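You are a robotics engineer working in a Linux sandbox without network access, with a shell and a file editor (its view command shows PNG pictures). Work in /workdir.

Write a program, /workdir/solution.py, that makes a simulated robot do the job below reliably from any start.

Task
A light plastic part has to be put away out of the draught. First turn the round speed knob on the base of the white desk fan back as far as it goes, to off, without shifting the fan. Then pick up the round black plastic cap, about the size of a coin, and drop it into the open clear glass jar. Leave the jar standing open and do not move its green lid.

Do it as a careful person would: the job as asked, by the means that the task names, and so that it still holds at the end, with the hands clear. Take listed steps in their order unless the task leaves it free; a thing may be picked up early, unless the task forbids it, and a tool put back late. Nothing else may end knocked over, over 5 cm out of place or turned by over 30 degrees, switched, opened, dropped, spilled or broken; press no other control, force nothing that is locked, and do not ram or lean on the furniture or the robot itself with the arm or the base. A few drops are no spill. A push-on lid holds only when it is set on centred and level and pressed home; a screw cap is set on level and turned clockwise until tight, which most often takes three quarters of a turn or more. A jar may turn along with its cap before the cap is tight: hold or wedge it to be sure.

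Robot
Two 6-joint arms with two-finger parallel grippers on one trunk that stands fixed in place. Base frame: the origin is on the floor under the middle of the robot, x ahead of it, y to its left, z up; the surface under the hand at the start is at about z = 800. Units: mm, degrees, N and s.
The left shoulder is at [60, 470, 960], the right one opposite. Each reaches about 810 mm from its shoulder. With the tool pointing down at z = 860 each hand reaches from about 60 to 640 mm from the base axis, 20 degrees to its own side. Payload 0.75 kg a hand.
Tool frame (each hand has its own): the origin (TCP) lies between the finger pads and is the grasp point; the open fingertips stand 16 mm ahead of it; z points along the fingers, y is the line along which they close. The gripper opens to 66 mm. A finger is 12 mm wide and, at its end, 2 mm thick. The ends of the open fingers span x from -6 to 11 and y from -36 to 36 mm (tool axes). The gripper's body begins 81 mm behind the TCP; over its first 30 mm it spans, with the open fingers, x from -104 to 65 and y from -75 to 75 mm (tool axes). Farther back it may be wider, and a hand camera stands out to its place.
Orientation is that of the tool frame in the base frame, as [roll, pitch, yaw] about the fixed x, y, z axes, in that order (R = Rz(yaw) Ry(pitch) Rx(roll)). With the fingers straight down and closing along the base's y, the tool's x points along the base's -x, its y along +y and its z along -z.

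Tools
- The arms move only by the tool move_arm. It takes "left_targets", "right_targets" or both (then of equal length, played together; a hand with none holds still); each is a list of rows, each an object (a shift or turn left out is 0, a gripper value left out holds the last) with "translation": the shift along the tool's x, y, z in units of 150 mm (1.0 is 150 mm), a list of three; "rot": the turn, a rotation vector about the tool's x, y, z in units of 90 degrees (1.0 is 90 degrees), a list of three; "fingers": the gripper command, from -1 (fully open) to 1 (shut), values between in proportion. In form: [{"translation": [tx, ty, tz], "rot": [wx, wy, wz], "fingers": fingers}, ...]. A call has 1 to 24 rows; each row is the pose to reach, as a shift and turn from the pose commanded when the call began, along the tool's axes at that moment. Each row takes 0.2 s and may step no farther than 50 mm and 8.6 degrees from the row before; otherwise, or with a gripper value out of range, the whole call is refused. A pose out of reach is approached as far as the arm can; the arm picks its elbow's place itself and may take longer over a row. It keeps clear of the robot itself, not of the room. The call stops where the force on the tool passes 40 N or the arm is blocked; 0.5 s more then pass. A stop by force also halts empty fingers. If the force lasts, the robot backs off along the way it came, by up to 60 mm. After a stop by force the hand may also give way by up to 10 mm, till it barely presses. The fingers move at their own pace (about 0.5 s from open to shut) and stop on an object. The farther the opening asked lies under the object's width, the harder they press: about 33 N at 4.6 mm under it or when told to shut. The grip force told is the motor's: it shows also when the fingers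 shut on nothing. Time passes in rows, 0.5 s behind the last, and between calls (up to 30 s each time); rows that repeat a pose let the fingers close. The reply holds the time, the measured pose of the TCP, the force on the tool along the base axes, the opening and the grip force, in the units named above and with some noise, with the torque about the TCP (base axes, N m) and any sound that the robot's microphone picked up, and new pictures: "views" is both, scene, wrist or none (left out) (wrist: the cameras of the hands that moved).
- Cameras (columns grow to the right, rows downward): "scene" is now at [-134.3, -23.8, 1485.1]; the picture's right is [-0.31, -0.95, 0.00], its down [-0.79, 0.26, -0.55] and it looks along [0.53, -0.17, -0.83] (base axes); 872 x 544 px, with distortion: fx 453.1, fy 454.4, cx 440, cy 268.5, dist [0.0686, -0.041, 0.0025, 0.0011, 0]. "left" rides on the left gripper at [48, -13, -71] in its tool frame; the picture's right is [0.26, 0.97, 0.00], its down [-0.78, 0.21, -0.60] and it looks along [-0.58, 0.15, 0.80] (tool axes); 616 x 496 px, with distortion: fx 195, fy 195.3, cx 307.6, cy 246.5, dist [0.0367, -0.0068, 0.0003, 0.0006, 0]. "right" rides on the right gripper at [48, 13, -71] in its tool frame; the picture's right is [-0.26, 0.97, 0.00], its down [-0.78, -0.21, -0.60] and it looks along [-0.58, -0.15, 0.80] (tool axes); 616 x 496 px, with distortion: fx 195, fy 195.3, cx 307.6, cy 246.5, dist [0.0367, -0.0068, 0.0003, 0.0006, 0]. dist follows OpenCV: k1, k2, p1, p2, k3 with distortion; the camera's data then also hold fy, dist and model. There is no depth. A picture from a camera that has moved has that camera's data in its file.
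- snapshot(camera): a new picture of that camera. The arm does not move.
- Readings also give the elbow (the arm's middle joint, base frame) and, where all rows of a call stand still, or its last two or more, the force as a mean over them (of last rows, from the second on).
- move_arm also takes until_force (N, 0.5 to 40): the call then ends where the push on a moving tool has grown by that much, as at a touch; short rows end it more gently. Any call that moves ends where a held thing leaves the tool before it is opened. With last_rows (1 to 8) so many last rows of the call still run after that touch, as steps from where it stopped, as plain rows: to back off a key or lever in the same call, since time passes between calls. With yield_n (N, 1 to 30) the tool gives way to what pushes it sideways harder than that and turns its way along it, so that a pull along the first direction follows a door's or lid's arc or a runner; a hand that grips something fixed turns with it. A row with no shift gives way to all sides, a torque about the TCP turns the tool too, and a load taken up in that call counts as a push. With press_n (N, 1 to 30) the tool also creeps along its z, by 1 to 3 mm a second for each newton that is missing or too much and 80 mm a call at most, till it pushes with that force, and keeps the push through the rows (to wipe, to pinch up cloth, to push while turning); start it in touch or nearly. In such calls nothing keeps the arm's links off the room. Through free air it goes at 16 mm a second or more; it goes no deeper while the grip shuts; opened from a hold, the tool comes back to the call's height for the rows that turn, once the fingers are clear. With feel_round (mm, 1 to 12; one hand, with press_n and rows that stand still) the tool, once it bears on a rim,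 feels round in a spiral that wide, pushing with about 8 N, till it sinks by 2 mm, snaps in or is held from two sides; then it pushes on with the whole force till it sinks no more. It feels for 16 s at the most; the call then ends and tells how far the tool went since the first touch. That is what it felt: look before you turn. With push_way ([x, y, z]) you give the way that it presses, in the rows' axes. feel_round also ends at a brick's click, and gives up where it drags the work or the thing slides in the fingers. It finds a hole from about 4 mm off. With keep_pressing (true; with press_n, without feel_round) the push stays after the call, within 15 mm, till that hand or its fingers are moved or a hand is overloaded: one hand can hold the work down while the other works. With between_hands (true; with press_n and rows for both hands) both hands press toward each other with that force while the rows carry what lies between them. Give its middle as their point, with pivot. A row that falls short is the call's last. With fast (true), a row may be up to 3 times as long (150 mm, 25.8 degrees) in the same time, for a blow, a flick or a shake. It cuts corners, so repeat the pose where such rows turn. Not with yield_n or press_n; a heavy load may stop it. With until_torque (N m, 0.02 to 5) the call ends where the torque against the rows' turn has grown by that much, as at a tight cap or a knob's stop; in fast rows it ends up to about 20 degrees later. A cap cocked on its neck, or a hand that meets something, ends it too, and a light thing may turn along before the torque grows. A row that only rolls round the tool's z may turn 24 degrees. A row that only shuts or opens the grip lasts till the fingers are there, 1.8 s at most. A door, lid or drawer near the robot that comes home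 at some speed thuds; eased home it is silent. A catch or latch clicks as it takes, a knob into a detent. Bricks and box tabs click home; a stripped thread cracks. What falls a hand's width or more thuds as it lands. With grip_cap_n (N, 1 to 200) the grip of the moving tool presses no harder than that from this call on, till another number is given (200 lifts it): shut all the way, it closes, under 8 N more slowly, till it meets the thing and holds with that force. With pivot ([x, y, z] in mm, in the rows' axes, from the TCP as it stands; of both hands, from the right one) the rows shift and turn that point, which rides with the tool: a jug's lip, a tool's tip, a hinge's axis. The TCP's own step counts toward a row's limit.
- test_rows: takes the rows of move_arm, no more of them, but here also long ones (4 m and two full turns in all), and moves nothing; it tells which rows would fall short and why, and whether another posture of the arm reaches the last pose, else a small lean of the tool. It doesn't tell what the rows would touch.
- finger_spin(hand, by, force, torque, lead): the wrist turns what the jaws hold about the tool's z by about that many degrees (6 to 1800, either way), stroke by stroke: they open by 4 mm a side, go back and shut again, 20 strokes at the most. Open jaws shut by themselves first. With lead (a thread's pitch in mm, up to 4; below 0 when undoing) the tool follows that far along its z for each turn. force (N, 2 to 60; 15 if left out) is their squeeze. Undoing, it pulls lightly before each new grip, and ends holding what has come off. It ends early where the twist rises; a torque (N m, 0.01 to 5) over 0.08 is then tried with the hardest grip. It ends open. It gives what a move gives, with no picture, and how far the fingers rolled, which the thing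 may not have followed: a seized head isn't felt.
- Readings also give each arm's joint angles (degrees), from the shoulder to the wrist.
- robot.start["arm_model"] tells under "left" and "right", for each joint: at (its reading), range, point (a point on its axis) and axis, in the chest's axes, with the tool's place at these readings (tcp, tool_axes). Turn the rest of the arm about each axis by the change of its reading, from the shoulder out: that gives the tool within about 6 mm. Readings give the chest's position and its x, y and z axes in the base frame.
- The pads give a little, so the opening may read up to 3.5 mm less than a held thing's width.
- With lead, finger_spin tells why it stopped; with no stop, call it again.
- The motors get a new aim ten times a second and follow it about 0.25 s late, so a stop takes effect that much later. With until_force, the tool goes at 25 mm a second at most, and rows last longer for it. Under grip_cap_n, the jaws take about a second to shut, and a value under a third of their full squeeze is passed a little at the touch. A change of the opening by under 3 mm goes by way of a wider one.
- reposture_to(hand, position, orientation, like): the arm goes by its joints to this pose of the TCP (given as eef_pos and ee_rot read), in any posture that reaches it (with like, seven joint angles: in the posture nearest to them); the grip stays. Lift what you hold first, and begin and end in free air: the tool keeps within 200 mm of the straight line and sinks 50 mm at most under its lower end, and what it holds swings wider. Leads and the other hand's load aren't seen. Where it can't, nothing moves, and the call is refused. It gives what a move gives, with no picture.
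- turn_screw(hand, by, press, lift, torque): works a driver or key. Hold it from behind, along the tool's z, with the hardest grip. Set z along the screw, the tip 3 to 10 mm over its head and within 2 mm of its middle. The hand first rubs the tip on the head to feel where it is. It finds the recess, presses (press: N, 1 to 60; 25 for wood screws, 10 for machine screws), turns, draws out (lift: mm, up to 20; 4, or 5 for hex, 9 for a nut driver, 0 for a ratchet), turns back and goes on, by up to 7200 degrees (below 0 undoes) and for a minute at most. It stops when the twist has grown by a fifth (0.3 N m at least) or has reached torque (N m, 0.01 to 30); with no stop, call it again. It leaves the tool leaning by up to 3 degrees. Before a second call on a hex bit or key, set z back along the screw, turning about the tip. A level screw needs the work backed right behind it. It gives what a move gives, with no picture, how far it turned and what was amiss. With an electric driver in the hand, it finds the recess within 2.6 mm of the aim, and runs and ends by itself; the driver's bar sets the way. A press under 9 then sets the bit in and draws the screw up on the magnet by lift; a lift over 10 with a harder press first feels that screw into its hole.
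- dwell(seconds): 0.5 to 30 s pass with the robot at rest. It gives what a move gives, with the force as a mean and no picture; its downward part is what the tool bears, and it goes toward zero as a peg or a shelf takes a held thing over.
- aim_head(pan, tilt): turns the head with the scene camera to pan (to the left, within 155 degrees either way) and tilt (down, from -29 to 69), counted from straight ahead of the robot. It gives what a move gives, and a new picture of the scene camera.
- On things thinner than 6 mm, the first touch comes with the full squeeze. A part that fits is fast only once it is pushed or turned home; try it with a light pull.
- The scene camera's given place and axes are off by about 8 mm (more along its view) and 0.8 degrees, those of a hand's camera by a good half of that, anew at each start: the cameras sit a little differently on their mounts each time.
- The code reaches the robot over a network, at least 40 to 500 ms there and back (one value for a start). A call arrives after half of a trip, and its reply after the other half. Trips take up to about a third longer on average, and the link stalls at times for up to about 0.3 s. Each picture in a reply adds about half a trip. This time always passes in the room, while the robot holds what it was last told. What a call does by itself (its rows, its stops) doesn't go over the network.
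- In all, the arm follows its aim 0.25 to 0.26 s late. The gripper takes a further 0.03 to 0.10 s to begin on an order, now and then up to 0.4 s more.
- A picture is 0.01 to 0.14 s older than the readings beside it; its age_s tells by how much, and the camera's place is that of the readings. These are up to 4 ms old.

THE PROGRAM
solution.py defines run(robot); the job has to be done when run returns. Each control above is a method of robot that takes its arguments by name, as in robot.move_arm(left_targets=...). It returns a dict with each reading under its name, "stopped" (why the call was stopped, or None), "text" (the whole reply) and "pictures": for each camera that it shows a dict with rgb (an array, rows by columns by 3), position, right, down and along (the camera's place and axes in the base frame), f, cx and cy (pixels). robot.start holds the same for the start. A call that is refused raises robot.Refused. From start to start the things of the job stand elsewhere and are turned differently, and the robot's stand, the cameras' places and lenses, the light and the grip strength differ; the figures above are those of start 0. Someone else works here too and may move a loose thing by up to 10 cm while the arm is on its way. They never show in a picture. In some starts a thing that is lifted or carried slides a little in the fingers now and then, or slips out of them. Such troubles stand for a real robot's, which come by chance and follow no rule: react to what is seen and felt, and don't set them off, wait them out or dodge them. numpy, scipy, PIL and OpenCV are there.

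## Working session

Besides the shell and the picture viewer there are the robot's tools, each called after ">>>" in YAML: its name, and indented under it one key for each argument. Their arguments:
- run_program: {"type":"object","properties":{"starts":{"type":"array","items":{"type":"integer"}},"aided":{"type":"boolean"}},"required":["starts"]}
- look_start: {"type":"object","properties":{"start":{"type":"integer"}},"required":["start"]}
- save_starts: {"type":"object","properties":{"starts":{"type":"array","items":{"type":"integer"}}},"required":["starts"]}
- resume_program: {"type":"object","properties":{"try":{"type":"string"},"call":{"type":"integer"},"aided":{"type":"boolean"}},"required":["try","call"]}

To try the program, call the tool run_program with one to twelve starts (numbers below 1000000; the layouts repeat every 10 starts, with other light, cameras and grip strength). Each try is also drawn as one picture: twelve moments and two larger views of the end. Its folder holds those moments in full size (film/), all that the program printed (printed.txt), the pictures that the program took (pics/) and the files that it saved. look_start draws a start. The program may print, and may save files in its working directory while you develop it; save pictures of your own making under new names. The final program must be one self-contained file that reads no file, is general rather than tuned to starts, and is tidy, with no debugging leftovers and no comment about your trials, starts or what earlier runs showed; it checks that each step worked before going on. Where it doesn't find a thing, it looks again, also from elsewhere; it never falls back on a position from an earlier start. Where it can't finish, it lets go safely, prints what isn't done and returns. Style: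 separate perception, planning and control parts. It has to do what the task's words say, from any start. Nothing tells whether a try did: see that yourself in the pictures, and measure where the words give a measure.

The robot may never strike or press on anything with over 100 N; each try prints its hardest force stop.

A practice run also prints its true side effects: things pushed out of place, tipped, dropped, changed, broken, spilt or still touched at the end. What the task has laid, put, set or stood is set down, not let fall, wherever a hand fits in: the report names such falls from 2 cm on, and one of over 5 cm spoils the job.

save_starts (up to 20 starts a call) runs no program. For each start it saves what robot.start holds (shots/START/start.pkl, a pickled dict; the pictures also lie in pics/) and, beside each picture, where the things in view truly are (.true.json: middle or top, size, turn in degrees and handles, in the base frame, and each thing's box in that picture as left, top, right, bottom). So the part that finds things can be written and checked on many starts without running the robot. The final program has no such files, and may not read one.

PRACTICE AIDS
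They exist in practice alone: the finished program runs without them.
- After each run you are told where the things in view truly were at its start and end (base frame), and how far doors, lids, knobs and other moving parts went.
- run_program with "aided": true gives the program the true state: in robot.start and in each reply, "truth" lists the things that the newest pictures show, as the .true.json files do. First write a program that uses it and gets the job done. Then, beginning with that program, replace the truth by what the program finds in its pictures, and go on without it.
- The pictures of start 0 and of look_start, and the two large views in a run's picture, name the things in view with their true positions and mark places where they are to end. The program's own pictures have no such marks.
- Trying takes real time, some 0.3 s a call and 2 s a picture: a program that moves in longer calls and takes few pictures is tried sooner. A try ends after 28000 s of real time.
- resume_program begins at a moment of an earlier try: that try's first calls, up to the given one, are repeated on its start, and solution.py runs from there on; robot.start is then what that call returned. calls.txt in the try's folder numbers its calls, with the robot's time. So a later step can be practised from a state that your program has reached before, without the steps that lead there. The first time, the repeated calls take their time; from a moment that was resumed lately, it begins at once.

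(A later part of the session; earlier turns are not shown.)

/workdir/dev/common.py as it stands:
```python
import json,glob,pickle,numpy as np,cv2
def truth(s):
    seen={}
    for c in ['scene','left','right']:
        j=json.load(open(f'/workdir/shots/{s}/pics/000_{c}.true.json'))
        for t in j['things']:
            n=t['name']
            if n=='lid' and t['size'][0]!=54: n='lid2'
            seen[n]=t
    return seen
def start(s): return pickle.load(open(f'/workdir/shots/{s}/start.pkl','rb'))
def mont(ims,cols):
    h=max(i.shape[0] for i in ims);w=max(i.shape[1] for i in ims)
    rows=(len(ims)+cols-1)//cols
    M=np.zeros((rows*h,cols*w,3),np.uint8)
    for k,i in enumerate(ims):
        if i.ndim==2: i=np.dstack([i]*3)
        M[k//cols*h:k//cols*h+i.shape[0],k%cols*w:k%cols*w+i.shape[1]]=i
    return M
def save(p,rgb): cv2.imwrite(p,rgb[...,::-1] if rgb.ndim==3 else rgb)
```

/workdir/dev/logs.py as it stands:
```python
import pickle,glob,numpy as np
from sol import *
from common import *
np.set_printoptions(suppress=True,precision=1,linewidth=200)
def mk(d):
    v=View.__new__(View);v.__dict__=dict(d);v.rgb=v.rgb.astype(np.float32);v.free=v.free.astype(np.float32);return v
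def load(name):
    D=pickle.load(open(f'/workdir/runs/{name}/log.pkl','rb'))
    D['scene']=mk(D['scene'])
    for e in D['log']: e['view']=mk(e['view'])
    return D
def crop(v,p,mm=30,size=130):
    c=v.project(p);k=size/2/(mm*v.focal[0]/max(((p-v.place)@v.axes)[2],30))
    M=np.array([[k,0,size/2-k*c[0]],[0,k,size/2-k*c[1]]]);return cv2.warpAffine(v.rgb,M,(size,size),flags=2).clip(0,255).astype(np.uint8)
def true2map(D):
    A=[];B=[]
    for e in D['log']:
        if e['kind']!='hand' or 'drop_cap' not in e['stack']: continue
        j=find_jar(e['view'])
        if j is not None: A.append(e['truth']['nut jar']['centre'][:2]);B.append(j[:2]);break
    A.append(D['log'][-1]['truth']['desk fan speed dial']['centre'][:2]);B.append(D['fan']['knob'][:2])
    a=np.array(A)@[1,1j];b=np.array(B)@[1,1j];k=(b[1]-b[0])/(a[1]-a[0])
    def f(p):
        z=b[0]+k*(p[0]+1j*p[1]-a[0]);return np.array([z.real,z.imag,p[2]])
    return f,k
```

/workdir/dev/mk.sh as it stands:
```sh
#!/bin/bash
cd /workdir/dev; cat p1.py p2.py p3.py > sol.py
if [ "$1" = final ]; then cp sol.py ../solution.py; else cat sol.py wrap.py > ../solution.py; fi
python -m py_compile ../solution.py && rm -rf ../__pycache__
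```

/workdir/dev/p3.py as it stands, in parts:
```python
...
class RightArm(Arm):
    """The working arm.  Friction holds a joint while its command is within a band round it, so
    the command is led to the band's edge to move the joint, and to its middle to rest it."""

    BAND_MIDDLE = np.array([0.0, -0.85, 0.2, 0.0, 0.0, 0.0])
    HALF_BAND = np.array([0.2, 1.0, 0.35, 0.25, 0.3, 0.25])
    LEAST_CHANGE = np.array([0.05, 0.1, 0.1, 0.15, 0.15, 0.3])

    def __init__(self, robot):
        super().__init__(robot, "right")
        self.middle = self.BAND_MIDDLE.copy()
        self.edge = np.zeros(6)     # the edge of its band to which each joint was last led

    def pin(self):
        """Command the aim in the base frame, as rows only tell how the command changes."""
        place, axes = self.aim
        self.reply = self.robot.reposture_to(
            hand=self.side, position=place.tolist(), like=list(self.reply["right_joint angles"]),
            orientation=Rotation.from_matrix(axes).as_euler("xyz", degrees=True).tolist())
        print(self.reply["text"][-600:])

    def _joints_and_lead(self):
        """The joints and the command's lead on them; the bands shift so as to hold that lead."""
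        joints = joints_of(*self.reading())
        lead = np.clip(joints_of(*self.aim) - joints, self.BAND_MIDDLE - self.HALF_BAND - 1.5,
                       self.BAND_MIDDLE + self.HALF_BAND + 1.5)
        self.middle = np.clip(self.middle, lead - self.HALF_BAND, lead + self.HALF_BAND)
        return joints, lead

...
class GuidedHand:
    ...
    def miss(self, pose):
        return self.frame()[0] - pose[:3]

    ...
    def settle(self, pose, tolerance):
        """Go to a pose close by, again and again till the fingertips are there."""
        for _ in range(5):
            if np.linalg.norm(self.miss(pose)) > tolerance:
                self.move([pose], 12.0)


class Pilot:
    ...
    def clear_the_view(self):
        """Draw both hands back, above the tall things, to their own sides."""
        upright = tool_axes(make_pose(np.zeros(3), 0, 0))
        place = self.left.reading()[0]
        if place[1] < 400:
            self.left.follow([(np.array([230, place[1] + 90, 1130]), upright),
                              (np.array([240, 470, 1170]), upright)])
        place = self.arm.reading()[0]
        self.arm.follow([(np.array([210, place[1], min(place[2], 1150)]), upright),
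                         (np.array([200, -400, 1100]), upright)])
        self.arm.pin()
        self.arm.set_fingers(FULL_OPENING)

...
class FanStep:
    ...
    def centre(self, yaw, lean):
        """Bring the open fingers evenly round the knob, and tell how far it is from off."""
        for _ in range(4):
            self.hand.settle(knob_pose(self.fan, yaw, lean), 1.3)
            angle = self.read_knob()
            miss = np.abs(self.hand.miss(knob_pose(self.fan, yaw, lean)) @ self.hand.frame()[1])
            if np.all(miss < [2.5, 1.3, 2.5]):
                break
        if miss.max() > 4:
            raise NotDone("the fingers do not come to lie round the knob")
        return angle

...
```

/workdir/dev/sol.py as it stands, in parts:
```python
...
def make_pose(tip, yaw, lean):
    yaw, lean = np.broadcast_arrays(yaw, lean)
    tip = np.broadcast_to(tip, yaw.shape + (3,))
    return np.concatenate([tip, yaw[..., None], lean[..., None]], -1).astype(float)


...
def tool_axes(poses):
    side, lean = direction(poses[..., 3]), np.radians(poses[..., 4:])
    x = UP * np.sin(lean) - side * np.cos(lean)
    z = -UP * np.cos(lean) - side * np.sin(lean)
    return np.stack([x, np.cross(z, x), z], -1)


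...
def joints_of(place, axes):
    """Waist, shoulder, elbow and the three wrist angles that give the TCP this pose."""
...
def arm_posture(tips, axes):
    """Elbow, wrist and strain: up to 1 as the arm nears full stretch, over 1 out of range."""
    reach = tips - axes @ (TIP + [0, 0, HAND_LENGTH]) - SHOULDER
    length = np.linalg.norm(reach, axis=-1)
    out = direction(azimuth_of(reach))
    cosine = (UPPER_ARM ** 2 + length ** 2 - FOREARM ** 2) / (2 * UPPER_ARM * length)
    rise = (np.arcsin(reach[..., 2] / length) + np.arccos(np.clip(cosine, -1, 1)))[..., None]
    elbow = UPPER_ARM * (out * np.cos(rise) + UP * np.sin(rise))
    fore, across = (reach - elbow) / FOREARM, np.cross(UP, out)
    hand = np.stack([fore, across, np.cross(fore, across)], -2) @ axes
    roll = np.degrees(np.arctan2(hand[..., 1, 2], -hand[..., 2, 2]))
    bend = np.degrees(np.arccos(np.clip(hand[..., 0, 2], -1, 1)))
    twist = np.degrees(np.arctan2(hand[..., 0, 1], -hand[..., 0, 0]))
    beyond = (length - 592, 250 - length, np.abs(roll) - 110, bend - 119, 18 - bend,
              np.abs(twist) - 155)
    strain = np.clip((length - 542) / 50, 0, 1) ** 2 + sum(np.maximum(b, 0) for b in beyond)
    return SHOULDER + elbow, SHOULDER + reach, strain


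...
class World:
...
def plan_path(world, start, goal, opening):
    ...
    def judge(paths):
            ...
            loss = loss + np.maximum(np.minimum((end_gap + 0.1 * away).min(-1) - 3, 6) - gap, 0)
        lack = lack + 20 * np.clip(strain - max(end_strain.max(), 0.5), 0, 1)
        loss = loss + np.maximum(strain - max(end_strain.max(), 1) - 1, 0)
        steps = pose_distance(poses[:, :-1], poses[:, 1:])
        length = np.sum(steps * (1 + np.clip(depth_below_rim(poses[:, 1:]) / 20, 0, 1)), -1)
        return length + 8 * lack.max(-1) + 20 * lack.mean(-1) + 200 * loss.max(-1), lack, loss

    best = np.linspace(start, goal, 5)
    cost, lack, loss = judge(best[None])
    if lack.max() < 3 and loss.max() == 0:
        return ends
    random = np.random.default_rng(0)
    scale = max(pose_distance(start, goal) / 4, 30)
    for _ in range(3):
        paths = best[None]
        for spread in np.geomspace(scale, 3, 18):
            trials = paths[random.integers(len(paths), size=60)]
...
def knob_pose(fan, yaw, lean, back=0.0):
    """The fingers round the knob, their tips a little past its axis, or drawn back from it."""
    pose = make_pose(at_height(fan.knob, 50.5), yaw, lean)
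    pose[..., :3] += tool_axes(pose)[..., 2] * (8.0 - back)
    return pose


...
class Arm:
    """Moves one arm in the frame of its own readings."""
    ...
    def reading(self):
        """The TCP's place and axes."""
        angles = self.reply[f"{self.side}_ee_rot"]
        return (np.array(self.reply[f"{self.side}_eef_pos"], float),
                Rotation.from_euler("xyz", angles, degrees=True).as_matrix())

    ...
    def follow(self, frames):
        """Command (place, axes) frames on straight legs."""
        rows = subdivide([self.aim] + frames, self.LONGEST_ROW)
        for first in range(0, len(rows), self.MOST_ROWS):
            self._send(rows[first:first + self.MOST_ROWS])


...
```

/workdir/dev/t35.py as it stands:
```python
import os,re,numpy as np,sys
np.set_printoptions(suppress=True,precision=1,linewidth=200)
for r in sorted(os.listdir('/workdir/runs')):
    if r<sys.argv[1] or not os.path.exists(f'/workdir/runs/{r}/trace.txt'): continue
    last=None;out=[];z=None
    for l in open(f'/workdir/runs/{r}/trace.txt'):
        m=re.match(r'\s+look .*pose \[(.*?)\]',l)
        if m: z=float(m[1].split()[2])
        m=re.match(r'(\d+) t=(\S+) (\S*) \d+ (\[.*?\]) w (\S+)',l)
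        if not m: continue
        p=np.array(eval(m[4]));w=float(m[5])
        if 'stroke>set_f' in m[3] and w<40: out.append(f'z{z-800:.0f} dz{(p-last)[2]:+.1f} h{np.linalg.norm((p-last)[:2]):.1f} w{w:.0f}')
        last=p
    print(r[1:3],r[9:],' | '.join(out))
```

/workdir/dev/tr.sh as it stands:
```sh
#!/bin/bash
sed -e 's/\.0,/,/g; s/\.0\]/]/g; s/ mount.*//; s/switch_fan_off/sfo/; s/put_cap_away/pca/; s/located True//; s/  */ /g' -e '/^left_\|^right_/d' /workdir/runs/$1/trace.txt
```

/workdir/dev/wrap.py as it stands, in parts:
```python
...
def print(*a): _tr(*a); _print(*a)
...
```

```bash
cd /workdir/dev; cat > t38.py <<'E'
from logs import *
import sys
M=pickle.load(open(f'/workdir/runs/{sys.argv[1]}/log.pkl','rb'))['mov']
last=None
for m in M:
    q=joints_of(*m['read']);c=joints_of(*m['aim'])
    if last is not None and int(sys.argv[2])<=m['n']<=int(sys.argv[3]):
        st=[s for s in m['stack'] if s in('swing','settle','picture','set_fingers','travel')][-1]
        print(m['n'],f"{st[:6]:6} el{q[2]:5.1f}",' | '.join(f"{(c-lc)[k]:+5.1f} {(q-last)[k]:+5.1f} L{(c-q)[k]:+4.1f}" for k in (1,2,4)))
    last,lc=q,c
E
python t38.py 017_start48 3 62
```

```text
3 set_fi el103.9  +0.0  -0.3 L-0.3 |  +0.0  +0.6 L-0.1 |  +0.0  +0.0 L+0.3
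6 travel el 95.5 +41.4 +41.3 L-0.1 |  -8.8  -8.3 L-0.6 | -40.4 -39.5 L-0.6
7 pictur el 95.4  -0.5  +0.2 L-0.9 |  +0.2  -0.2 L-0.3 |  +0.1  -0.1 L-0.3
8 set_fi el 95.3  +0.0  -0.0 L-0.9 |  +0.0  -0.1 L-0.2 |  +0.0  -0.1 L-0.3
9 pictur el 95.3  +0.0  -0.0 L-0.9 |  +0.0  -0.0 L-0.2 |  +0.0  +0.0 L-0.3
10 set_fi el 95.3  +0.0  -0.0 L-0.8 |  +0.0  +0.1 L-0.2 |  +0.0  -0.1 L-0.2
11 travel el 35.1 +43.7 +43.7 L-0.8 | -59.8 -60.2 L+0.2 | +43.4 +43.5 L-0.4
12 travel el 32.4  +5.4  +5.0 L-0.3 |  -3.8  -2.7 L-1.0 |  +1.8  +1.0 L+0.5
13 pictur el 32.1  -0.5  +0.1 L-0.9 |  +0.2  -0.4 L-0.4 |  -0.2  +0.3 L+0.1
15 travel el 38.1  +3.9  +3.4 L-0.4 |  +6.8  +6.1 L+0.3 |  -6.6  -6.4 L-0.1
16 settle el 37.7  -2.0  +0.1 L-2.5 |  -0.7  -0.5 L+0.0 |  +0.6  +0.4 L+0.1
17 settle el 37.9  -0.6  -0.1 L-3.0 |  +0.7  +0.2 L+0.5 |  -0.6  -0.2 L-0.3
18 settle el 38.7  -0.5  -0.9 L-2.5 |  +0.1  +0.8 L-0.2 |  +0.0  -0.5 L+0.2
19 pictur el 38.4  +0.5  +0.0 L-2.1 |  -0.2  -0.3 L-0.1 |  +0.2  +0.4 L-0.0
21 travel el 39.9  +2.2  +1.0 L-0.9 |  +2.7  +1.5 L+1.0 |  -2.6  -2.1 L-0.5
22 pictur el 40.5  -0.5  -0.0 L-1.4 |  -0.2  +0.5 L+0.3 |  +0.1  -0.2 L-0.2
24 travel el 24.4 +10.5  +9.8 L-0.7 | -16.9 -16.1 L-0.5 | +11.3 +10.8 L+0.3
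25 settle el 22.7  -2.0  +0.3 L-3.0 |  -0.4  -1.7 L+0.8 |  -0.0  +0.4 L-0.1
26 settle el 24.7  -1.0  -0.7 L-3.4 |  +2.0  +2.0 L+0.9 |  -1.0  -0.9 L-0.3
27 settle el 25.3  -0.4  -0.5 L-3.2 |  +0.1  +0.6 L+0.4 |  +0.0  -0.2 L-0.1
28 settle el 25.7  +0.0  -0.4 L-2.8 |  -0.7  +0.4 L-0.7 |  +0.6  +0.1 L+0.4
29 settle el 25.2  +2.0  +0.0 L-0.7 |  -0.8  -0.5 L-1.1 |  +0.1  +0.3 L+0.2
30 settle el 23.5  +0.5  +0.8 L-1.0 |  -0.4  -1.7 L+0.2 |  -0.6  +0.1 L-0.6
31 pictur el 23.8  -0.5  -0.1 L-1.4 |  +0.2  +0.3 L+0.1 |  +0.1  -0.3 L-0.1
33 settle el 24.8  +0.8  +0.0 L-0.6 |  +0.4  +1.0 L-0.5 |  +1.0  +0.1 L+0.8
34 settle el 24.7  +0.1  +0.0 L-0.5 |  -0.7  -0.1 L-1.1 |  +0.4  +0.5 L+0.7
35 settle el 23.7  +0.1  +0.3 L-0.8 |  -0.5  -1.0 L-0.5 |  -0.1  +0.5 L+0.1
36 settle el 23.7  -2.0  +0.0 L-2.8 |  +0.7  +0.1 L+0.1 |  -0.6  -0.4 L-0.1
37 settle el 24.9  -0.2  -0.3 L-2.7 |  +0.4  +1.1 L-0.6 |  -0.2  -0.5 L+0.2
38 pictur el 25.3  +0.5  -0.1 L-2.1 |  -0.2  +0.4 L-1.2 |  +0.2  -0.2 L+0.5
40 settle el 24.7  +0.0  +0.1 L-2.1 |  -0.8  -0.6 L-1.4 |  +0.3  +0.3 L+0.5
41 settle el 23.2  -0.1  +0.1 L-2.2 |  -0.3  -1.5 L-0.2 |  -0.0  +0.5 L+0.0
42 settle el 23.5  -0.6  -0.2 L-2.7 |  +1.3  +0.3 L+0.8 |  -0.6  -0.1 L-0.5
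43 settle el 24.2  +0.1  +0.0 L-2.6 |  +0.9  +0.7 L+1.0 |  -0.4  -0.2 L-0.6
44 settle el 24.5  +0.0  -0.0 L-2.5 |  +0.2  +0.3 L+0.8 |  -0.1  -0.4 L-0.3
45 pictur el 24.6  +0.5  +0.0 L-2.1 |  -0.2  +0.1 L+0.5 |  +0.2  -0.1 L-0.0
47 set_fi el 24.2  +0.0  +0.0 L-2.1 |  +0.0  -0.5 L+1.0 |  +0.0  +0.5 L-0.6
48 swing  el 67.2 -20.9 -21.2 L-1.8 | +42.2 +43.0 L+0.2 | -33.1 -33.7 L-0.0
49 set_fi el 67.4  +0.5  -0.1 L-1.2 |  -0.2  +0.2 L-0.1 |  +0.2  -0.2 L+0.3
50 pictur el 67.3  +0.0  +0.1 L-1.2 |  +0.0  -0.1 L-0.0 |  +0.0  +0.1 L+0.2
52 swing  el 26.0 +22.2 +21.1 L-0.2 | -42.2 -41.2 L-1.1 | +33.1 +32.8 L+0.5
53 settle el 24.5  -2.0  +0.3 L-2.4 |  -0.8  -1.5 L-0.3 |  +0.1  +0.6 L-0.0
54 settle el 24.0  -0.5  +0.1 L-3.1 |  +0.8  -0.5 L+0.9 |  -0.6  +0.0 L-0.7
55 settle el 24.7  -0.6  -0.3 L-3.5 |  +1.1  +0.7 L+1.3 |  -0.5  -0.4 L-0.7
56 settle el 26.9  -0.3  -1.3 L-2.5 |  +0.4  +2.2 L-0.5 |  -0.1  -1.1 L+0.3
57 settle el 24.5  +2.1  +0.5 L-0.8 |  -1.7  -2.4 L+0.2 |  +1.1  +1.5 L-0.1
58 pictur el 24.2  -0.5  -0.0 L-1.3 |  +0.2  -0.3 L+0.7 |  -0.2  +0.1 L-0.3
60 settle el 23.8  +1.6  +1.0 L-0.7 |  -1.2  -0.4 L-0.1 |  +1.1  +0.6 L+0.1
61 settle el 22.6  +0.3  +1.0 L-1.4 |  -0.1  -1.3 L+1.0 |  -0.1  +0.4 L-0.4
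62 pictur el 22.9  -0.5  -0.1 L-1.8 |  +0.2  +0.3 L+0.9 |  -0.2  -0.0 L-0.5
```

```bash
cd /workdir/dev; python - <<'E'
s=open('p3.py').read()
a=s.index('    def pin(self):');b=s.index('    def _joints_and_lead')
s=s[:a]+s[b:]
s=s.replace('        self.arm.pin()\n','')
s=s.replace('''        """Go to a pose close by, again and again till the fingertips are there."""
        for _ in range(5):
            if np.linalg.norm(self.miss(pose)) > tolerance:
''','''        """Go to a pose close by, again and again till the fingertips are there.  The tolerance
        is one number, or one for each of the tool's axes."""
        for _ in range(5):
            if np.linalg.norm(self.miss(pose) @ tool_axes(pose) / tolerance) > 1:
''')
s=s.replace('self.hand.settle(knob_pose(self.fan, yaw, lean), 1.3)','self.hand.settle(knob_pose(self.fan, yaw, lean), (2.2, 1.2, 2.2))')
s=s.replace('''so
    the command is led to the band's edge to move the joint, and to its middle to rest it."""''','''so
    the command is led to the band's edge to move the joint, and back inside to rest it."""''')
open('p3.py','w').write(s)
E
./mk.sh; sed -n '/^class RightArm/,/^class GuidedHand/p' p3.py
```

```text
class RightArm(Arm):
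    """The working arm.  Friction holds a joint while its command is within a band round it, so
    the command is led to the band's edge to move the joint, and back inside to rest it."""

    BAND_MIDDLE = np.array([0.0, -0.85, 0.2, 0.0, 0.0, 0.0])
    HALF_BAND = np.array([0.2, 1.0, 0.35, 0.25, 0.3, 0.25])
    LEAST_CHANGE = np.array([0.05, 0.1, 0.1, 0.15, 0.15, 0.3])

    def __init__(self, robot):
        super().__init__(robot, "right")
        self.middle = self.BAND_MIDDLE.copy()
        self.edge = np.zeros(6)     # the edge of its band to which each joint was last led

    def _joints_and_lead(self):
        """The joints and the command's lead on them; the bands shift so as to hold that lead."""
        joints = joints_of(*self.reading())
        lead = np.clip(joints_of(*self.aim) - joints, self.BAND_MIDDLE - self.HALF_BAND - 1.5,
                       self.BAND_MIDDLE + self.HALF_BAND + 1.5)
        self.middle = np.clip(self.middle, lead - self.HALF_BAND, lead + self.HALF_BAND)
        return joints, lead

    def _resting(self):
        """The command, drawn back from the edges so that the joints do not creep on."""
        back, self.edge = 0.5 * self.edge * self.HALF_BAND, np.zeros(6)
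        return frame_of(joints_of(*self.aim) - back) if back.any() else self.aim

    def lead(self, frames, step):
        joints, lead = self._joints_and_lead()
        commands = []
        for frame in subdivide([self.reading()] + frames, step):
            wanted = joints_of(*frame)
            change = wanted - joints
            moving = np.abs(change) > self.LEAST_CHANGE
            self.middle += (self.BAND_MIDDLE - self.middle) * np.minimum(np.abs(change) / 10, 1)
            self.edge = np.where(moving, np.sign(change), self.edge)
            lead = np.where(moving, self.middle + self.edge * self.HALF_BAND, lead)
            joints = np.where(moving, wanted, joints)
            commands.append(frame_of(wanted + lead))
        self.follow(commands)

    def set_fingers(self, opening, **options):
        self._send([self._resting()] * 2, opening, **options)

    def picture(self):
        self._send([self._resting()], views="wrist")
        return self.reply["pictures"][self.side]


class GuidedHand:
```

>>> run_program:
  starts: [48,43,41,7]
  aided: true

```text
start 48: the program ran to its end; ended at 186 s after 100 calls; force stops 0; side effects: none; picture: runs/018_start48/film.png
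truly, at the start (base frame, mm): desk fan speed dial middle [530.0, -260.0, 847.0], turned to 80.0 degrees (shut 0.0, open 120.0); hinge cap middle [420.0, -185.0, 805.0], turned 138.0 degrees; nut jar middle [391.0, -92.0, 844.0], turned -59.0 degrees; spray bottle trigger middle [400.0, 339.0, 1025.0], turned to -0.0 degrees (shut 0.0, open 20.0); desk fan vanes middle [530.0, -288.0, 1065.0], turned to 17469.6 degrees (shut 0.0, open 180.0); spray bottle middle [400.0, 302.0, 935.0], turned -90.0 degrees; desk fan middle [530.0, -330.0, 999.0], turned 180.0 degrees; cleaning rag middle [423.0, 548.0, 801.0], its own corners [[316.0, 645.0, 801.0], [324.0, 447.0, 801.0], [523.0, 455.0, 801.0], [515.0, 652.0, 801.0]], 100% lying open; slotted terminal screw middle [577.0, 376.0, 828.0], turned to 0.0 degrees (shut 0.0, open 340.0); cross-head terminal screw middle [573.0, 344.0, 828.0], turned to 0.0 degrees (shut 0.0, open 340.0); radio board middle [585.0, 485.0, 809.0], turned -114.0 degrees; terminal block middle [575.0, 360.0, 813.0], turned -97.0 degrees; lamp driver board middle [575.0, 590.0, 809.0], turned -71.0 degrees; sooted glass fuse middle [646.0, 542.0, 803.0], turned -55.0 degrees; stripped cable end middle [682.0, 393.0, 820.0], turned -70.0 degrees; cleaning brush middle [565.0, 220.0, 817.0], turned -78.0 degrees
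truly, at the end (base frame, mm): desk fan speed dial middle [530.0, -260.0, 847.0], turned to -0.0 degrees (shut 0.0, open 120.0); hinge cap middle [390.0, -94.0, 809.0], turned 139.0 degrees; nut jar middle [391.0, -92.0, 844.0], turned -59.0 degrees; spray bottle trigger middle [400.0, 339.0, 1025.0], turned to -0.0 degrees (shut 0.0, open 20.0); lid middle [430.0, 130.0, 807.0], turned -90.0 degrees; spray bottle middle [400.0, 302.0, 935.0], turned -90.0 degrees; desk fan vanes middle [530.0, -288.0, 1065.0], turned to 174795.7 degrees (shut 0.0, open 180.0); cleaning rag middle [423.0, 548.0, 801.0], its own corners [[316.0, 645.0, 801.0], [324.0, 447.0, 801.0], [523.0, 455.0, 801.0], [515.0, 652.0, 801.0]], 100% lying open; kitchen scale middle [608.0, 30.0, 809.0], turned 0.0 degrees; slotted terminal screw middle [577.0, 376.0, 828.0], turned to 0.0 degrees (shut 0.0, open 340.0); cross-head terminal screw middle [573.0, 344.0, 828.0], turned to 0.0 degrees (shut 0.0, open 340.0); desk fan middle [530.0, -330.0, 999.0], turned 180.0 degrees; radio board middle [585.0, 485.0, 809.0], turned -114.0 degrees; terminal block middle [575.0, 360.0, 813.0], turned -97.0 degrees; lamp driver board middle [575.0, 590.0, 809.0], turned -71.0 degrees; cleaning brush middle [565.0, 220.0, 817.0], turned -78.0 degrees
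truly, parts that move: desk fan speed dial turns from 0 (shut) to 120 (open) degrees: 80 at the start, -0 to 80.9 on the way, -0 at the end; spray bottle trigger turns from 0 (shut) to 20 (open) degrees: -0 at the start, -0 to -0 on the way, -0 at the end; desk fan vanes turns from 0 (shut) to 180 (open) degrees: 17469.6 at the start, 17469.6 to 174796 on the way, 174796 at the end; slotted terminal screw turns from 0 (shut) to 340 (open) degrees: 0 at the start, 0 to 0 on the way, 0 at the end; cross-head terminal screw turns from 0 (shut) to 340 (open) degrees: 0 at the start, 0 to 0 on the way, 0 at the end; kitchen scale tare button slides from 0 (shut) to 2 (open) mm: -0 at the start, -0 to -0 on the way, -0 at the end; middle right small parts cabinet drawer slides from 0 (shut) to 117 (open) mm: 0 at the start, 0 to 0 on the way, 0 at the end; bottom right small parts cabinet drawer slides from 0 (shut) to 117 (open) mm: 0 at the start, 0 to 0 on the way, 0 at the end
The knob is at its stop, 0 mm from where it was first seen.
The cap lies in the jar.

start 43: the program ran to its end; ended at 222 s after 112 calls; force stops 0; side effects: none; picture: runs/018_start43/film.png
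truly, at the start (base frame, mm): desk fan speed dial middle [480.0, -210.0, 847.0], turned to 80.0 degrees (shut 0.0, open 120.0); hinge cap middle [416.0, -7.0, 805.0], turned -62.0 degrees; nut jar middle [302.0, -29.0, 844.0], turned -161.0 degrees; desk fan vanes middle [480.0, -238.0, 1065.0], turned to 18405.5 degrees (shut 0.0, open 180.0); desk fan middle [480.0, -280.0, 999.0], turned 180.0 degrees; lid middle [380.0, 180.0, 807.0], turned -90.0 degrees; spray bottle trigger middle [350.0, 389.0, 1025.0], turned to -0.0 degrees (shut 0.0, open 20.0); spray bottle middle [350.0, 352.0, 935.0], turned -90.0 degrees; kitchen scale middle [558.0, 80.0, 809.0], turned 0.0 degrees; cleaning brush middle [515.0, 270.0, 817.0], turned -78.0 degrees; kitchen scale tare button middle [613.0, -6.0, 819.0], slid to -0.0 (shut 0.0, open 2.0)
truly, at the end (base frame, mm): desk fan speed dial middle [480.0, -210.0, 847.0], turned to -0.0 degrees (shut 0.0, open 120.0); hinge cap middle [317.0, -21.0, 812.0], turned -115.0 degrees; nut jar middle [302.0, -29.0, 844.0], turned -161.0 degrees; spray bottle trigger middle [350.0, 389.0, 1025.0], turned to -0.0 degrees (shut 0.0, open 20.0); desk fan vanes middle [480.0, -238.0, 1065.0], turned to 285057.1 degrees (shut 0.0, open 180.0); desk fan middle [480.0, -280.0, 999.0], turned 180.0 degrees; lid middle [380.0, 180.0, 807.0], turned -90.0 degrees; kitchen scale middle [558.0, 80.0, 809.0], turned 0.0 degrees; spray bottle middle [350.0, 352.0, 935.0], turned -90.0 degrees; kitchen scale tare button middle [613.0, -6.0, 819.0], slid to -0.0 (shut 0.0, open 2.0); test probe middle [677.0, 3.0, 806.0], turned -95.0 degrees; cleaning brush middle [515.0, 270.0, 817.0], turned -78.0 degrees; cleaning rag middle [373.0,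 598.0, 801.0], its own corners [[266.0, 695.0, 801.0], [274.0, 497.0, 801.0], [473.0, 505.0, 801.0], [465.0, 702.0, 801.0]], 100% lying open; test probe middle [716.0, 43.0, 806.0], turned -86.0 degrees
truly, parts that move: desk fan speed dial turns from 0 (shut) to 120 (open) degrees: 80 at the start, -0 to 81.2 on the way, -0 at the end; desk fan vanes turns from 0 (shut) to 180 (open) degrees: 18405.5 at the start, 18405.5 to 285057 on the way, 285057 at the end; spray bottle trigger turns from 0 (shut) to 20 (open) degrees: -0 at the start, -0 to -0 on the way, -0 at the end; kitchen scale tare button slides from 0 (shut) to 2 (open) mm: -0 at the start, -0 to -0 on the way, -0 at the end; slotted terminal screw turns from 0 (shut) to 340 (open) degrees: 0 at the start, 0 to 0 on the way, 0 at the end; cross-head terminal screw turns from 0 (shut) to 340 (open) degrees: 0 at the start, 0 to 0 on the way, 0 at the end; middle right small parts cabinet drawer slides from 0 (shut) to 117 (open) mm: 0 at the start, 0 to 0 on the way, 0 at the end; top right small parts cabinet drawer slides from 0 (shut) to 117 (open) mm: 0 at the start, 0 to 0 on the way, 0 at the end
The knob is at its stop, 0 mm from where it was first seen.
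The cap lies in the jar.

start 41: the program ran to its end; ended at 198 s after 113 calls; force stops 0; side effects: none; picture: runs/018_start41/film.png
truly, at the start (base frame, mm): desk fan speed dial middle [480.0, -210.0, 847.0], turned to 80.0 degrees (shut 0.0, open 120.0); hinge cap middle [434.0, -59.0, 805.0], turned 25.0 degrees; nut jar middle [371.0, 10.0, 844.0], turned -56.0 degrees; desk fan vanes middle [480.0, -238.0, 1065.0], turned to 19771.3 degrees (shut 0.0, open 180.0); desk fan middle [480.0, -280.0, 999.0], turned 180.0 degrees; lid middle [380.0, 180.0, 807.0], turned -90.0 degrees; spray bottle middle [350.0, 352.0, 935.0], turned -90.0 degrees; kitchen scale middle [558.0, 80.0, 809.0], turned 0.0 degrees; kitchen scale tare button middle [613.0, -6.0, 819.0], slid to -0.0 (shut 0.0, open 2.0); cleaning brush middle [515.0, 270.0, 817.0], turned -78.0 degrees
truly, at the end (base frame, mm): desk fan speed dial middle [480.0, -210.0, 847.0], turned to -0.0 degrees (shut 0.0, open 120.0); hinge cap middle [287.0, 10.0, 809.0], turned 27.0 degrees; nut jar middle [292.0, 16.0, 844.0], turned -54.0 degrees; spray bottle trigger middle [350.0, 389.0, 1025.0], turned to -0.0 degrees (shut 0.0, open 20.0); desk fan vanes middle [480.0, -238.0, 1065.0], turned to 229957.0 degrees (shut 0.0, open 180.0); desk fan middle [480.0, -280.0, 999.0], turned -180.0 degrees; lid middle [380.0, 180.0, 807.0], turned -90.0 degrees; spray bottle middle [350.0, 352.0, 935.0], turned -90.0 degrees; kitchen scale middle [558.0, 80.0, 809.0], turned 0.0 degrees; kitchen scale tare button middle [613.0, -6.0, 819.0], slid to -0.0 (shut 0.0, open 2.0); cleaning rag middle [373.0, 598.0, 801.0], its own corners [[266.0, 695.0, 801.0], [274.0, 497.0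, 801.0], [473.0, 505.0, 801.0], [465.0, 702.0, 801.0]], 100% lying open; cleaning brush middle [515.0, 270.0, 817.0], turned -78.0 degrees; test probe middle [677.0, 3.0, 806.0], turned -95.0 degrees
truly, parts that move: desk fan speed dial turns from 0 (shut) to 120 (open) degrees: 80 at the start, -0 to 84.4 on the way, -0 at the end; desk fan vanes turns from 0 (shut) to 180 (open) degrees: 19771.3 at the start, 19771.3 to 229957 on the way, 229957 at the end; kitchen scale tare button slides from 0 (shut) to 2 (open) mm: -0 at the start, -0 to -0 on the way, -0 at the end; slotted terminal screw turns from 0 (shut) to 340 (open) degrees: 0 at the start, 0 to 0 on the way, 0 at the end; cross-head terminal screw turns from 0 (shut) to 340 (open) degrees: 0 at the start, 0 to 0 on the way, 0 at the end; spray bottle trigger turns from 0 (shut) to 20 (open) degrees: -0 at the start, -0 to -0 on the way, -0 at the end; top right small parts cabinet drawer slides from 0 (shut) to 117 (open) mm: 0 at the start, 0 to 0 on the way, 0 at the end; middle right small parts cabinet drawer slides from 0 (shut) to 117 (open) mm: 0 at the start, 0 to 0 on the way, 0 at the end
The knob is at its stop, 0 mm from where it was first seen.
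Trying again, because the jar has been moved.
The cap lies in the jar.

start 7: the program ran to its end; ended at 199 s after 116 calls; force stops 0; side effects: none; picture: runs/018_start7/film.png
truly, at the start (base frame, mm): desk fan speed dial middle [530.0, -210.0, 847.0], turned to 80.0 degrees (shut 0.0, open 120.0); hinge cap middle [479.0, -10.0, 805.0], turned -72.0 degrees; nut jar middle [397.0, 79.0, 844.0], turned 9.0 degrees; desk fan vanes middle [530.0, -238.0, 1065.0], turned to 18076.6 degrees (shut 0.0, open 180.0); desk fan middle [530.0, -280.0, 999.0], turned 180.0 degrees; spray bottle trigger middle [400.0, 389.0, 1025.0], turned to -0.0 degrees (shut 0.0, open 20.0); lid middle [430.0, 180.0, 807.0], turned -90.0 degrees; spray bottle middle [400.0, 353.0, 935.0], turned -90.0 degrees; cleaning brush middle [565.0, 270.0, 817.0], turned -78.0 degrees; kitchen scale middle [608.0, 80.0, 809.0], turned 0.0 degrees; spares drawer middle [473.0, 180.0, 680.0], slid to 0.0 (shut 0.0, open 300.0)
truly, at the end (base frame, mm): desk fan speed dial middle [530.0, -210.0, 847.0], turned to -0.0 degrees (shut 0.0, open 120.0); hinge cap middle [407.0, 91.0, 813.0], turned -55.0 degrees; nut jar middle [397.0, 79.0, 844.0], turned 9.0 degrees; spray bottle trigger middle [400.0, 389.0, 1025.0], turned to -0.0 degrees (shut 0.0, open 20.0); lid middle [430.0, 180.0, 807.0], turned -90.0 degrees; spray bottle middle [400.0, 353.0, 935.0], turned -90.0 degrees; desk fan vanes middle [530.0, -238.0, 1065.0], turned to 209840.7 degrees (shut 0.0, open 180.0); kitchen scale middle [608.0, 80.0, 809.0], turned 0.0 degrees; desk fan middle [530.0, -280.0, 999.0], turned 180.0 degrees; spares drawer middle [473.0, 180.0, 680.0], slid to 0.0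 (shut 0.0, open 300.0); kitchen scale tare button middle [663.0, -6.0, 819.0], slid to -0.0 (shut 0.0, open 2.0); cleaning brush middle [565.0, 270.0, 817.0], turned -78.0 degrees; cleaning rag middle [423.0, 598.0, 801.0], its own corners [[316.0, 695.0, 801.0], [324.0, 497.0, 801.0], [523.0, 505.0, 801.0], [515.0, 702.0, 801.0]], 100% lying open
truly, parts that move: desk fan speed dial turns from 0 (shut) to 120 (open) degrees: 80 at the start, -0 to 80 on the way, -0 at the end; desk fan vanes turns from 0 (shut) to 180 (open) degrees: 18076.6 at the start, 18076.6 to 209841 on the way, 209841 at the end; spray bottle trigger turns from 0 (shut) to 20 (open) degrees: -0 at the start, -0 to -0 on the way, -0 at the end; spares drawer slides from 0 (shut) to 300 (open) mm: 0 at the start, 0 to 0 on the way, 0 at the end; kitchen scale tare button slides from 0 (shut) to 2 (open) mm: -0 at the start, -0 to -0 on the way, -0 at the end; top right small parts cabinet drawer slides from 0 (shut) to 117 (open) mm: 0 at the start, 0 to 0 on the way, 0 at the end; middle right small parts cabinet drawer slides from 0 (shut) to 117 (open) mm: 0 at the start, 0 to 0 on the way, 0 at the end; bottom right small parts cabinet drawer slides from 0 (shut) to 117 (open) mm: 0 at the start, 0 to 0 on the way, 0 at the end
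The knob is at its stop, 0 mm from where it was first seen.
The cap lies in the jar.
```

```bash
cd /workdir/dev; python t35.py 018; grep -h -A12 'TEXT' ../runs/0*/trace.txt | grep -i 'reach' | sort | uniq -c | sort -rn | cut -c1-300 | head -5; grep -rh 'out of reach' ../runs/00[1-7]*/printed.txt ../runs/00[1-7]*/trace.txt 2>/dev/null | cut -c1-300 | head -3; python - <<'E'
import ast,re,collections
src=open('sol.py').read();t=ast.parse(src)
names=collections.Counter(re.findall(r'[A-Za-z_]\w*',src))
defs=set()
for n in ast.walk(t):
    if isinstance(n,(ast.FunctionDef,ast.ClassDef)): defs.add(n.name)
    if isinstance(n,ast.Name) and isinstance(n.ctx,ast.Store): defs.add(n.id)
    if isinstance(n,ast.Attribute) and isinstance(n.ctx,ast.Store): defs.add(n.attr)
print([d for d in defs if names[d]<2])
for f in ast.walk(t):
    if isinstance(f,ast.FunctionDef):
        loads={n.id for n in ast.walk(f) if isinstance(n,ast.Name) and isinstance(n.ctx,ast.Load)}
        st={n.id for n in ast.walk(f) if isinstance(n,ast.Name) and isinstance(n.ctx,ast.Store)}|{a.arg for a in f.args.args}
        u=st-loads-{'_','self'}
        if u: print(f.name,u)
E
```

```text
18 41 z43 dz+0.3 h1.8 w31 | z43 dz+0.7 h0.3 w31 | z46 dz-0.5 h1.2 w31 | z46 dz+0.5 h0.6 w31
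18 43 z46 dz-2.9 h0.5 w31 | z47 dz-2.3 h1.5 w30 | z46 dz+1.1 h1.3 w30 | z45 dz-0.7 h0.4 w31
18 48 z45 dz+1.8 h0.6 w31 | z46 dz-2.6 h0.8 w31 | z46 dz-0.1 h1.8 w30 | z47 dz+1.0 h0.8 w30
18 7 z45 dz-0.9 h0.6 w32 | z47 dz-0.5 h1.3 w31 | z46 dz-0.1 h0.3 w31 | z47 dz+0.1 h0.2 w30 | z46 dz-0.4 h1.0 w31
      1 left hand out of reach, approached as far as the arm can: row 3 (row 3: joint 5 at its end (1 is at the sho
      1 Trying again, because a move ended early (out of reach).
['cost']
plan_path {'cost'}
```

```bash
cd /workdir/dev; grep -h 'out of reach' ../runs/0*/trace.txt | cut -c1-600 | sort | uniq | head -4; grep -l 'out of reach' ../runs/0*/trace.txt; grep -rh 'out of reach\|fall short\|falls short' ../runs/*/printed.txt | cut -c1-500 | head -5
```

```text
Trying again, because a move ended early (out of reach).
left hand out of reach, approached as far as the arm can: row 3 (row 3: joint 5 at its end (1 is at the sho
../runs/009_start25/trace.txt
Trying again, because a move ended early (out of reach).
A a move ended early (out of reach)
```

```bash
cd /workdir/dev; ./tr.sh 009_start25 | grep -v '^ *\(jar\|path\)' | sed 's/ | knob.*//' | cut -c1-420 | grep -B4 -A12 'TEXT' | head -40
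```

```text
1 t=1.3 clear_the_view>follow 17 [336.2, -349.7, 1130.4] w 66.0 F [-0.7, -0.4, -3.2]
 TEXT time: 1.3
left hand out of reach, approached as far as the arm can: row 3 (row 3: joint 5 at its end (1 is at the sho
Trying again, because a move ended early (out of reach).
2 t=5.1 clear_the_view>follow 15 [336.3, -349.7, 1130.4] w 66.0 F [-1.7, -1.2, -1.2]
 lead [ 3.6 -6.4 -3.4] [1.8 0.3 0.1]
3 t=7.0 clear_the_view>follow 6 [200.2, -397.5, 1101.5] w 66.0 F [5.7, 4.6, 8.1]
 lead [-0.2 -2.5 -1.5] [ 0.1 -0.1 -0. ]
4 t=8.5 0 [200, -398.7, 1100.3] w 66.0 F [6.3, 4.7, 8.2]
5 t=None 0 None w None F None
6 t=15.6 travel>move>lead>follow 16 [344.9, -132, 965.6] w 66.0 F [-7.5, -12.7, -2.6]
 lead [0.6 4.7 0.5] [ 0.4 -0.2 0.1]
7 t=16.5 look>picture 1 [345.4, -131.4, 965.8] w 66.0 F [-6.8, -13.2, -3.2]
 look 0 pose [ 347.4 -132.4 946.4 -1.9 -18.9] offset [-0.7 -1. -3.4] twist [-1.2 1.5 -2. ]
```

```bash
cd /workdir/dev; ls ../shots | tr '\n' ' '; cat > t39.py <<'E'
from logs import *
import os
up=tool_axes(make_pose(np.zeros(3),0,0))
def bend(P): return max(joints_of(p,up)[4] for a,b in zip(P,P[1:]) for p in np.linspace(a,b,12)[1:])
m=np.array([1,-1,1])
for s in sorted(map(int,os.listdir('../shots'))):
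    try:d=start(s)
    except Exception: continue
    l=np.array(d['left_eef_pos']);r=np.array(d['right_eef_pos'])
    print(s,l,round(joints_of(l*m,up)[4]),d['left_joint angles'][5],round(bend([l*m,np.array([230,l[1]+90,1130])*m,np.array([240,-470,1170])])),'|',r,round(joints_of(r,up)[4]),round(bend([r,np.array([210,r[1],min(r[2],1150)]),np.array([200,-400,1100])])))
print([j['range'] for j in d['arm_model']['left']['joints']] if 'joints' in d['arm_model']['left'] else d['arm_model']['left'].keys())
E
python t39.py
```

```text
0 1 10 11 12 13 14 15 16 18 19 2 3 4 5 6 7 8 9 0 [ 285.    57.9 1073.1] 102 103.3 113 | [ 275.3 -222.8 1075.1] 92 103
1 [ 284.8   55.7 1073.4] 102 103.6 113 | [ 276.5 -222.1 1138.2] 104 104
2 [ 289.9   20.6 1072.6] 110 112.0 113 | [ 272.7 -226.7 1074.9] 92 103
3 [ 284.8   58.1 1073.3] 102 103.2 113 | [ 298.5 -191.2 1131. ] 104 104
4 [ 396.5  469.8 1100.6] 97 97.7 113 | [ 333.2 -374.9 1104.9] 97 103
5 [ 397.1  469.7 1134.8] 104 104.6 113 | [ 301.8 -290.  1138.5] 104 105
6 [ 281.5   70.4 1072.5] 100 101.4 113 | [ 335.6 -292.2 1136.2] 104 105
7 [ 269.9  107.  1073.9] 96 97.2 113 | [ 308.5 -173.7 1098.4] 99 103
8 [ 397.5  470.1 1130.8] 103 103.8 113 | [ 322.  -268.2 1134.7] 104 104
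9 [ 396.2  470.1 1036.4] 85 85.4 113 | [ 285.2 -306.  1178.9] 112 112
10 [ 289.8   23.5 1072.8] 109 111.0 113 | [ 306.7 -285.1 1161.2] 109 108
11 [ 287.6   37.2 1072.9] 106 107.2 113 | [ 291.6 -201.8 1126.8] 103 103
12 [ 397.   470.9 1120.6] 101 101.6 113 | [ 323.3 -265.8 1124.8] 102 103
13 [ 282.6   65.9 1073.3] 101 102.0 113 | [ 282.8 -212.8 1075.2] 92 103
14 [ 396.5  469.8 1102.5] 97 98.2 113 | [ 403.4 -394.6 1106.8] 99 103
15 [ 397.2  469.7 1138.7] 105 105.4 113 | [ 362.1 -430.5 1143. ] 105 110
16 [ 290.1   17.4 1071.7] 111 113.1 113 | [ 289.2 -205.5 1109.5] 99 103
18 [ 290.3    8.  1072.1] 116 120.0 113 | [ 275.2 -316.1 1182.7] 113 112
19 [ 288.9   26.1 1072.6] 108 110.0 113 | [ 312.  -279.2 1173.6] 111 111
dict_keys(['at', 'range', 'point', 'axis', 'slides', 'tcp', 'tool_axes'])
```

>>> save_starts:
  starts: [20,22,23,24,25,26,28,30,31,32,33,34,35,36,38,39,41,45,48,55]

```text
shots/20: start.pkl, pics/000_scene.true.json, pics/000_right.true.json, pics/000_left.true.json
shots/22: start.pkl, pics/000_scene.true.json, pics/000_right.true.json, pics/000_left.true.json
shots/23: start.pkl, pics/000_scene.true.json, pics/000_right.true.json, pics/000_left.true.json
shots/24: start.pkl, pics/000_scene.true.json, pics/000_right.true.json, pics/000_left.true.json
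shots/25: start.pkl, pics/000_scene.true.json, pics/000_right.true.json, pics/000_left.true.json
shots/26: start.pkl, pics/000_scene.true.json, pics/000_right.true.json, pics/000_left.true.json
shots/28: start.pkl, pics/000_scene.true.json, pics/000_right.true.json, pics/000_left.true.json
shots/30: start.pkl, pics/000_scene.true.json, pics/000_right.true.json, pics/000_left.true.json
shots/31: start.pkl, pics/000_scene.true.json, pics/000_right.true.json, pics/000_left.true.json
shots/32: start.pkl, pics/000_scene.true.json, pics/000_right.true.json, pics/000_left.true.json
shots/33: start.pkl, pics/000_scene.true.json, pics/000_right.true.json, pics/000_left.true.json
shots/34: start.pkl, pics/000_scene.true.json, pics/000_right.true.json, pics/000_left.true.json
shots/35: start.pkl, pics/000_scene.true.json, pics/000_right.true.json, pics/000_left.true.json
shots/36: start.pkl, pics/000_scene.true.json, pics/000_right.true.json, pics/000_left.true.json
shots/38: start.pkl, pics/000_scene.true.json, pics/000_right.true.json, pics/000_left.true.json
shots/39: start.pkl, pics/000_scene.true.json, pics/000_right.true.json, pics/000_left.true.json
shots/41: start.pkl, pics/000_scene.true.json, pics/000_right.true.json, pics/000_left.true.json
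shots/45: start.pkl, pics/000_scene.true.json, pics/000_right.true.json, pics/000_left.true.json
shots/48: start.pkl, pics/000_scene.true.json, pics/000_right.true.json, pics/000_left.true.json
shots/55: start.pkl, pics/000_scene.true.json, pics/000_right.true.json, pics/000_left.true.json
```

```bash
cd /workdir/dev; python t39.py | tail -21 | tr -s ' '; python -c "
from common import *
print(start(0)['arm_model']['left']['range'])"
```

```text
20 [ 286.2 46.7 1073.1] 104 105.2 113 | [ 266.3 -233.3 1075.3] 92 103
22 [ 288.8 29.8 1072.7] 107 109.0 113 | [ 311.7 -280. 1170.9] 111 110
23 [ 282.4 67. 1073.3] 101 101.8 113 | [ 291.3 -201.7 1127.5] 103 103
24 [ 288.7 30.7 1072.7] 107 109.0 113 | [ 276.5 -221.7 1143.2] 105 105
25 [ 290.1 7.6 1073. ] 116 120.9 113 | [ 336.5 -349.6 1130.3] 102 105
26 [ 282.3 67. 1072.6] 101 101.9 113 | [ 295.5 -196.3 1107.3] 99 103
28 [ 289. 22.7 1072.6] 109 111.1 113 | [ 279.1 -312.5 1176.4] 112 111
30 [ 288.2 35.6 1072.5] 106 107.5 113 | [ 331.8 -255.4 1112.6] 100 103
31 [ 287.6 40. 1073.4] 105 106.6 113 | [ 278.6 -219.1 1148.8] 107 107
32 [ 300.5 470.5 1150.4] 107 107.4 113 | [ 295.7 -296.6 1154. ] 107 107
33 [ 288.5 29.4 1072.7] 107 109.2 113 | [ 318.9 -271.3 1109.8] 99 103
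34 [ 289.9 9.1 1072.6] 115 118.5 113 | [ 272.3 -227.1 1167.6] 110 110
35 [ 396.3 469.2 1071.7] 91 92.2 113 | [ 305. -286. 1075.5] 92 103
36 [ 288.5 28. 1072.1] 108 109.4 113 | [ 285.3 -210.1 1075.9] 92 103
38 [ 289.9 13.2 1072.4] 113 115.1 113 | [ 356.6 -380.3 1104.4] 97 103
39 [ 288.8 25.6 1072.4] 108 110.1 113 | [ 283.1 -212.7 1138.6] 105 105
41 [ 289.1 30.3 1072.9] 107 108.9 113 | [ 306.8 -176.8 1074.5] 94 103
45 [ 396.8 469.5 1101.6] 97 97.9 113 | [ 305.2 -286.4 1105.4] 98 103
48 [ 397.2 470.4 1122. ] 101 101.9 113 | [ 322.9 -266.7 1125.2] 102 103
55 [ 290.1 12.9 1072.5] 113 115.5 113 | [ 366.5 -415.6 1075.7] 92 103
dict_keys(['at', 'range', 'point', 'axis', 'slides', 'tcp', 'tool_axes'])
[[-175.0, 175.0], [-104.0, 70.0], [0.0, 0.0], [2.0, 178.0], [-175.0, 175.0], [-105.0, 126.0], [-175.0, 175.0]]
```

```bash
cd /workdir/dev; python - <<'E'
s=open('p2.py').read()
s=s.replace('''    beyond = (length - 592, 250 - length, np.abs(roll) - 110, bend - 119, 18 - bend,
              np.abs(twist) - 155)''','''    beyond = (length - 592, 250 - length, 10 - np.degrees(rise[..., 0]), np.abs(roll) - 110,
              bend - 119, 18 - bend, np.abs(twist) - 155)''')
s=s.replace('    cost, lack, loss = judge(best[None])','    _, lack, loss = judge(best[None])')
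open('p2.py','w').write(s)
E
./mk.sh; cat sol.py - > ../solution.py <<'E'

def run(robot):
    a = Arm(robot, "left"); p, ax = a.aim
    try: a.follow([(p + [0, 0, 60], ax), (p + [400, 0, 60], ax)])
    except NotDone: pass
    print(a.reply["text"][:520]); print(a.reading()[0])
    a.follow([(a.aim[0] - [100, 0, 0], a.aim[1])]); print(a.aim[0], a.reading()[0])
E
```

```text
(no output)
```

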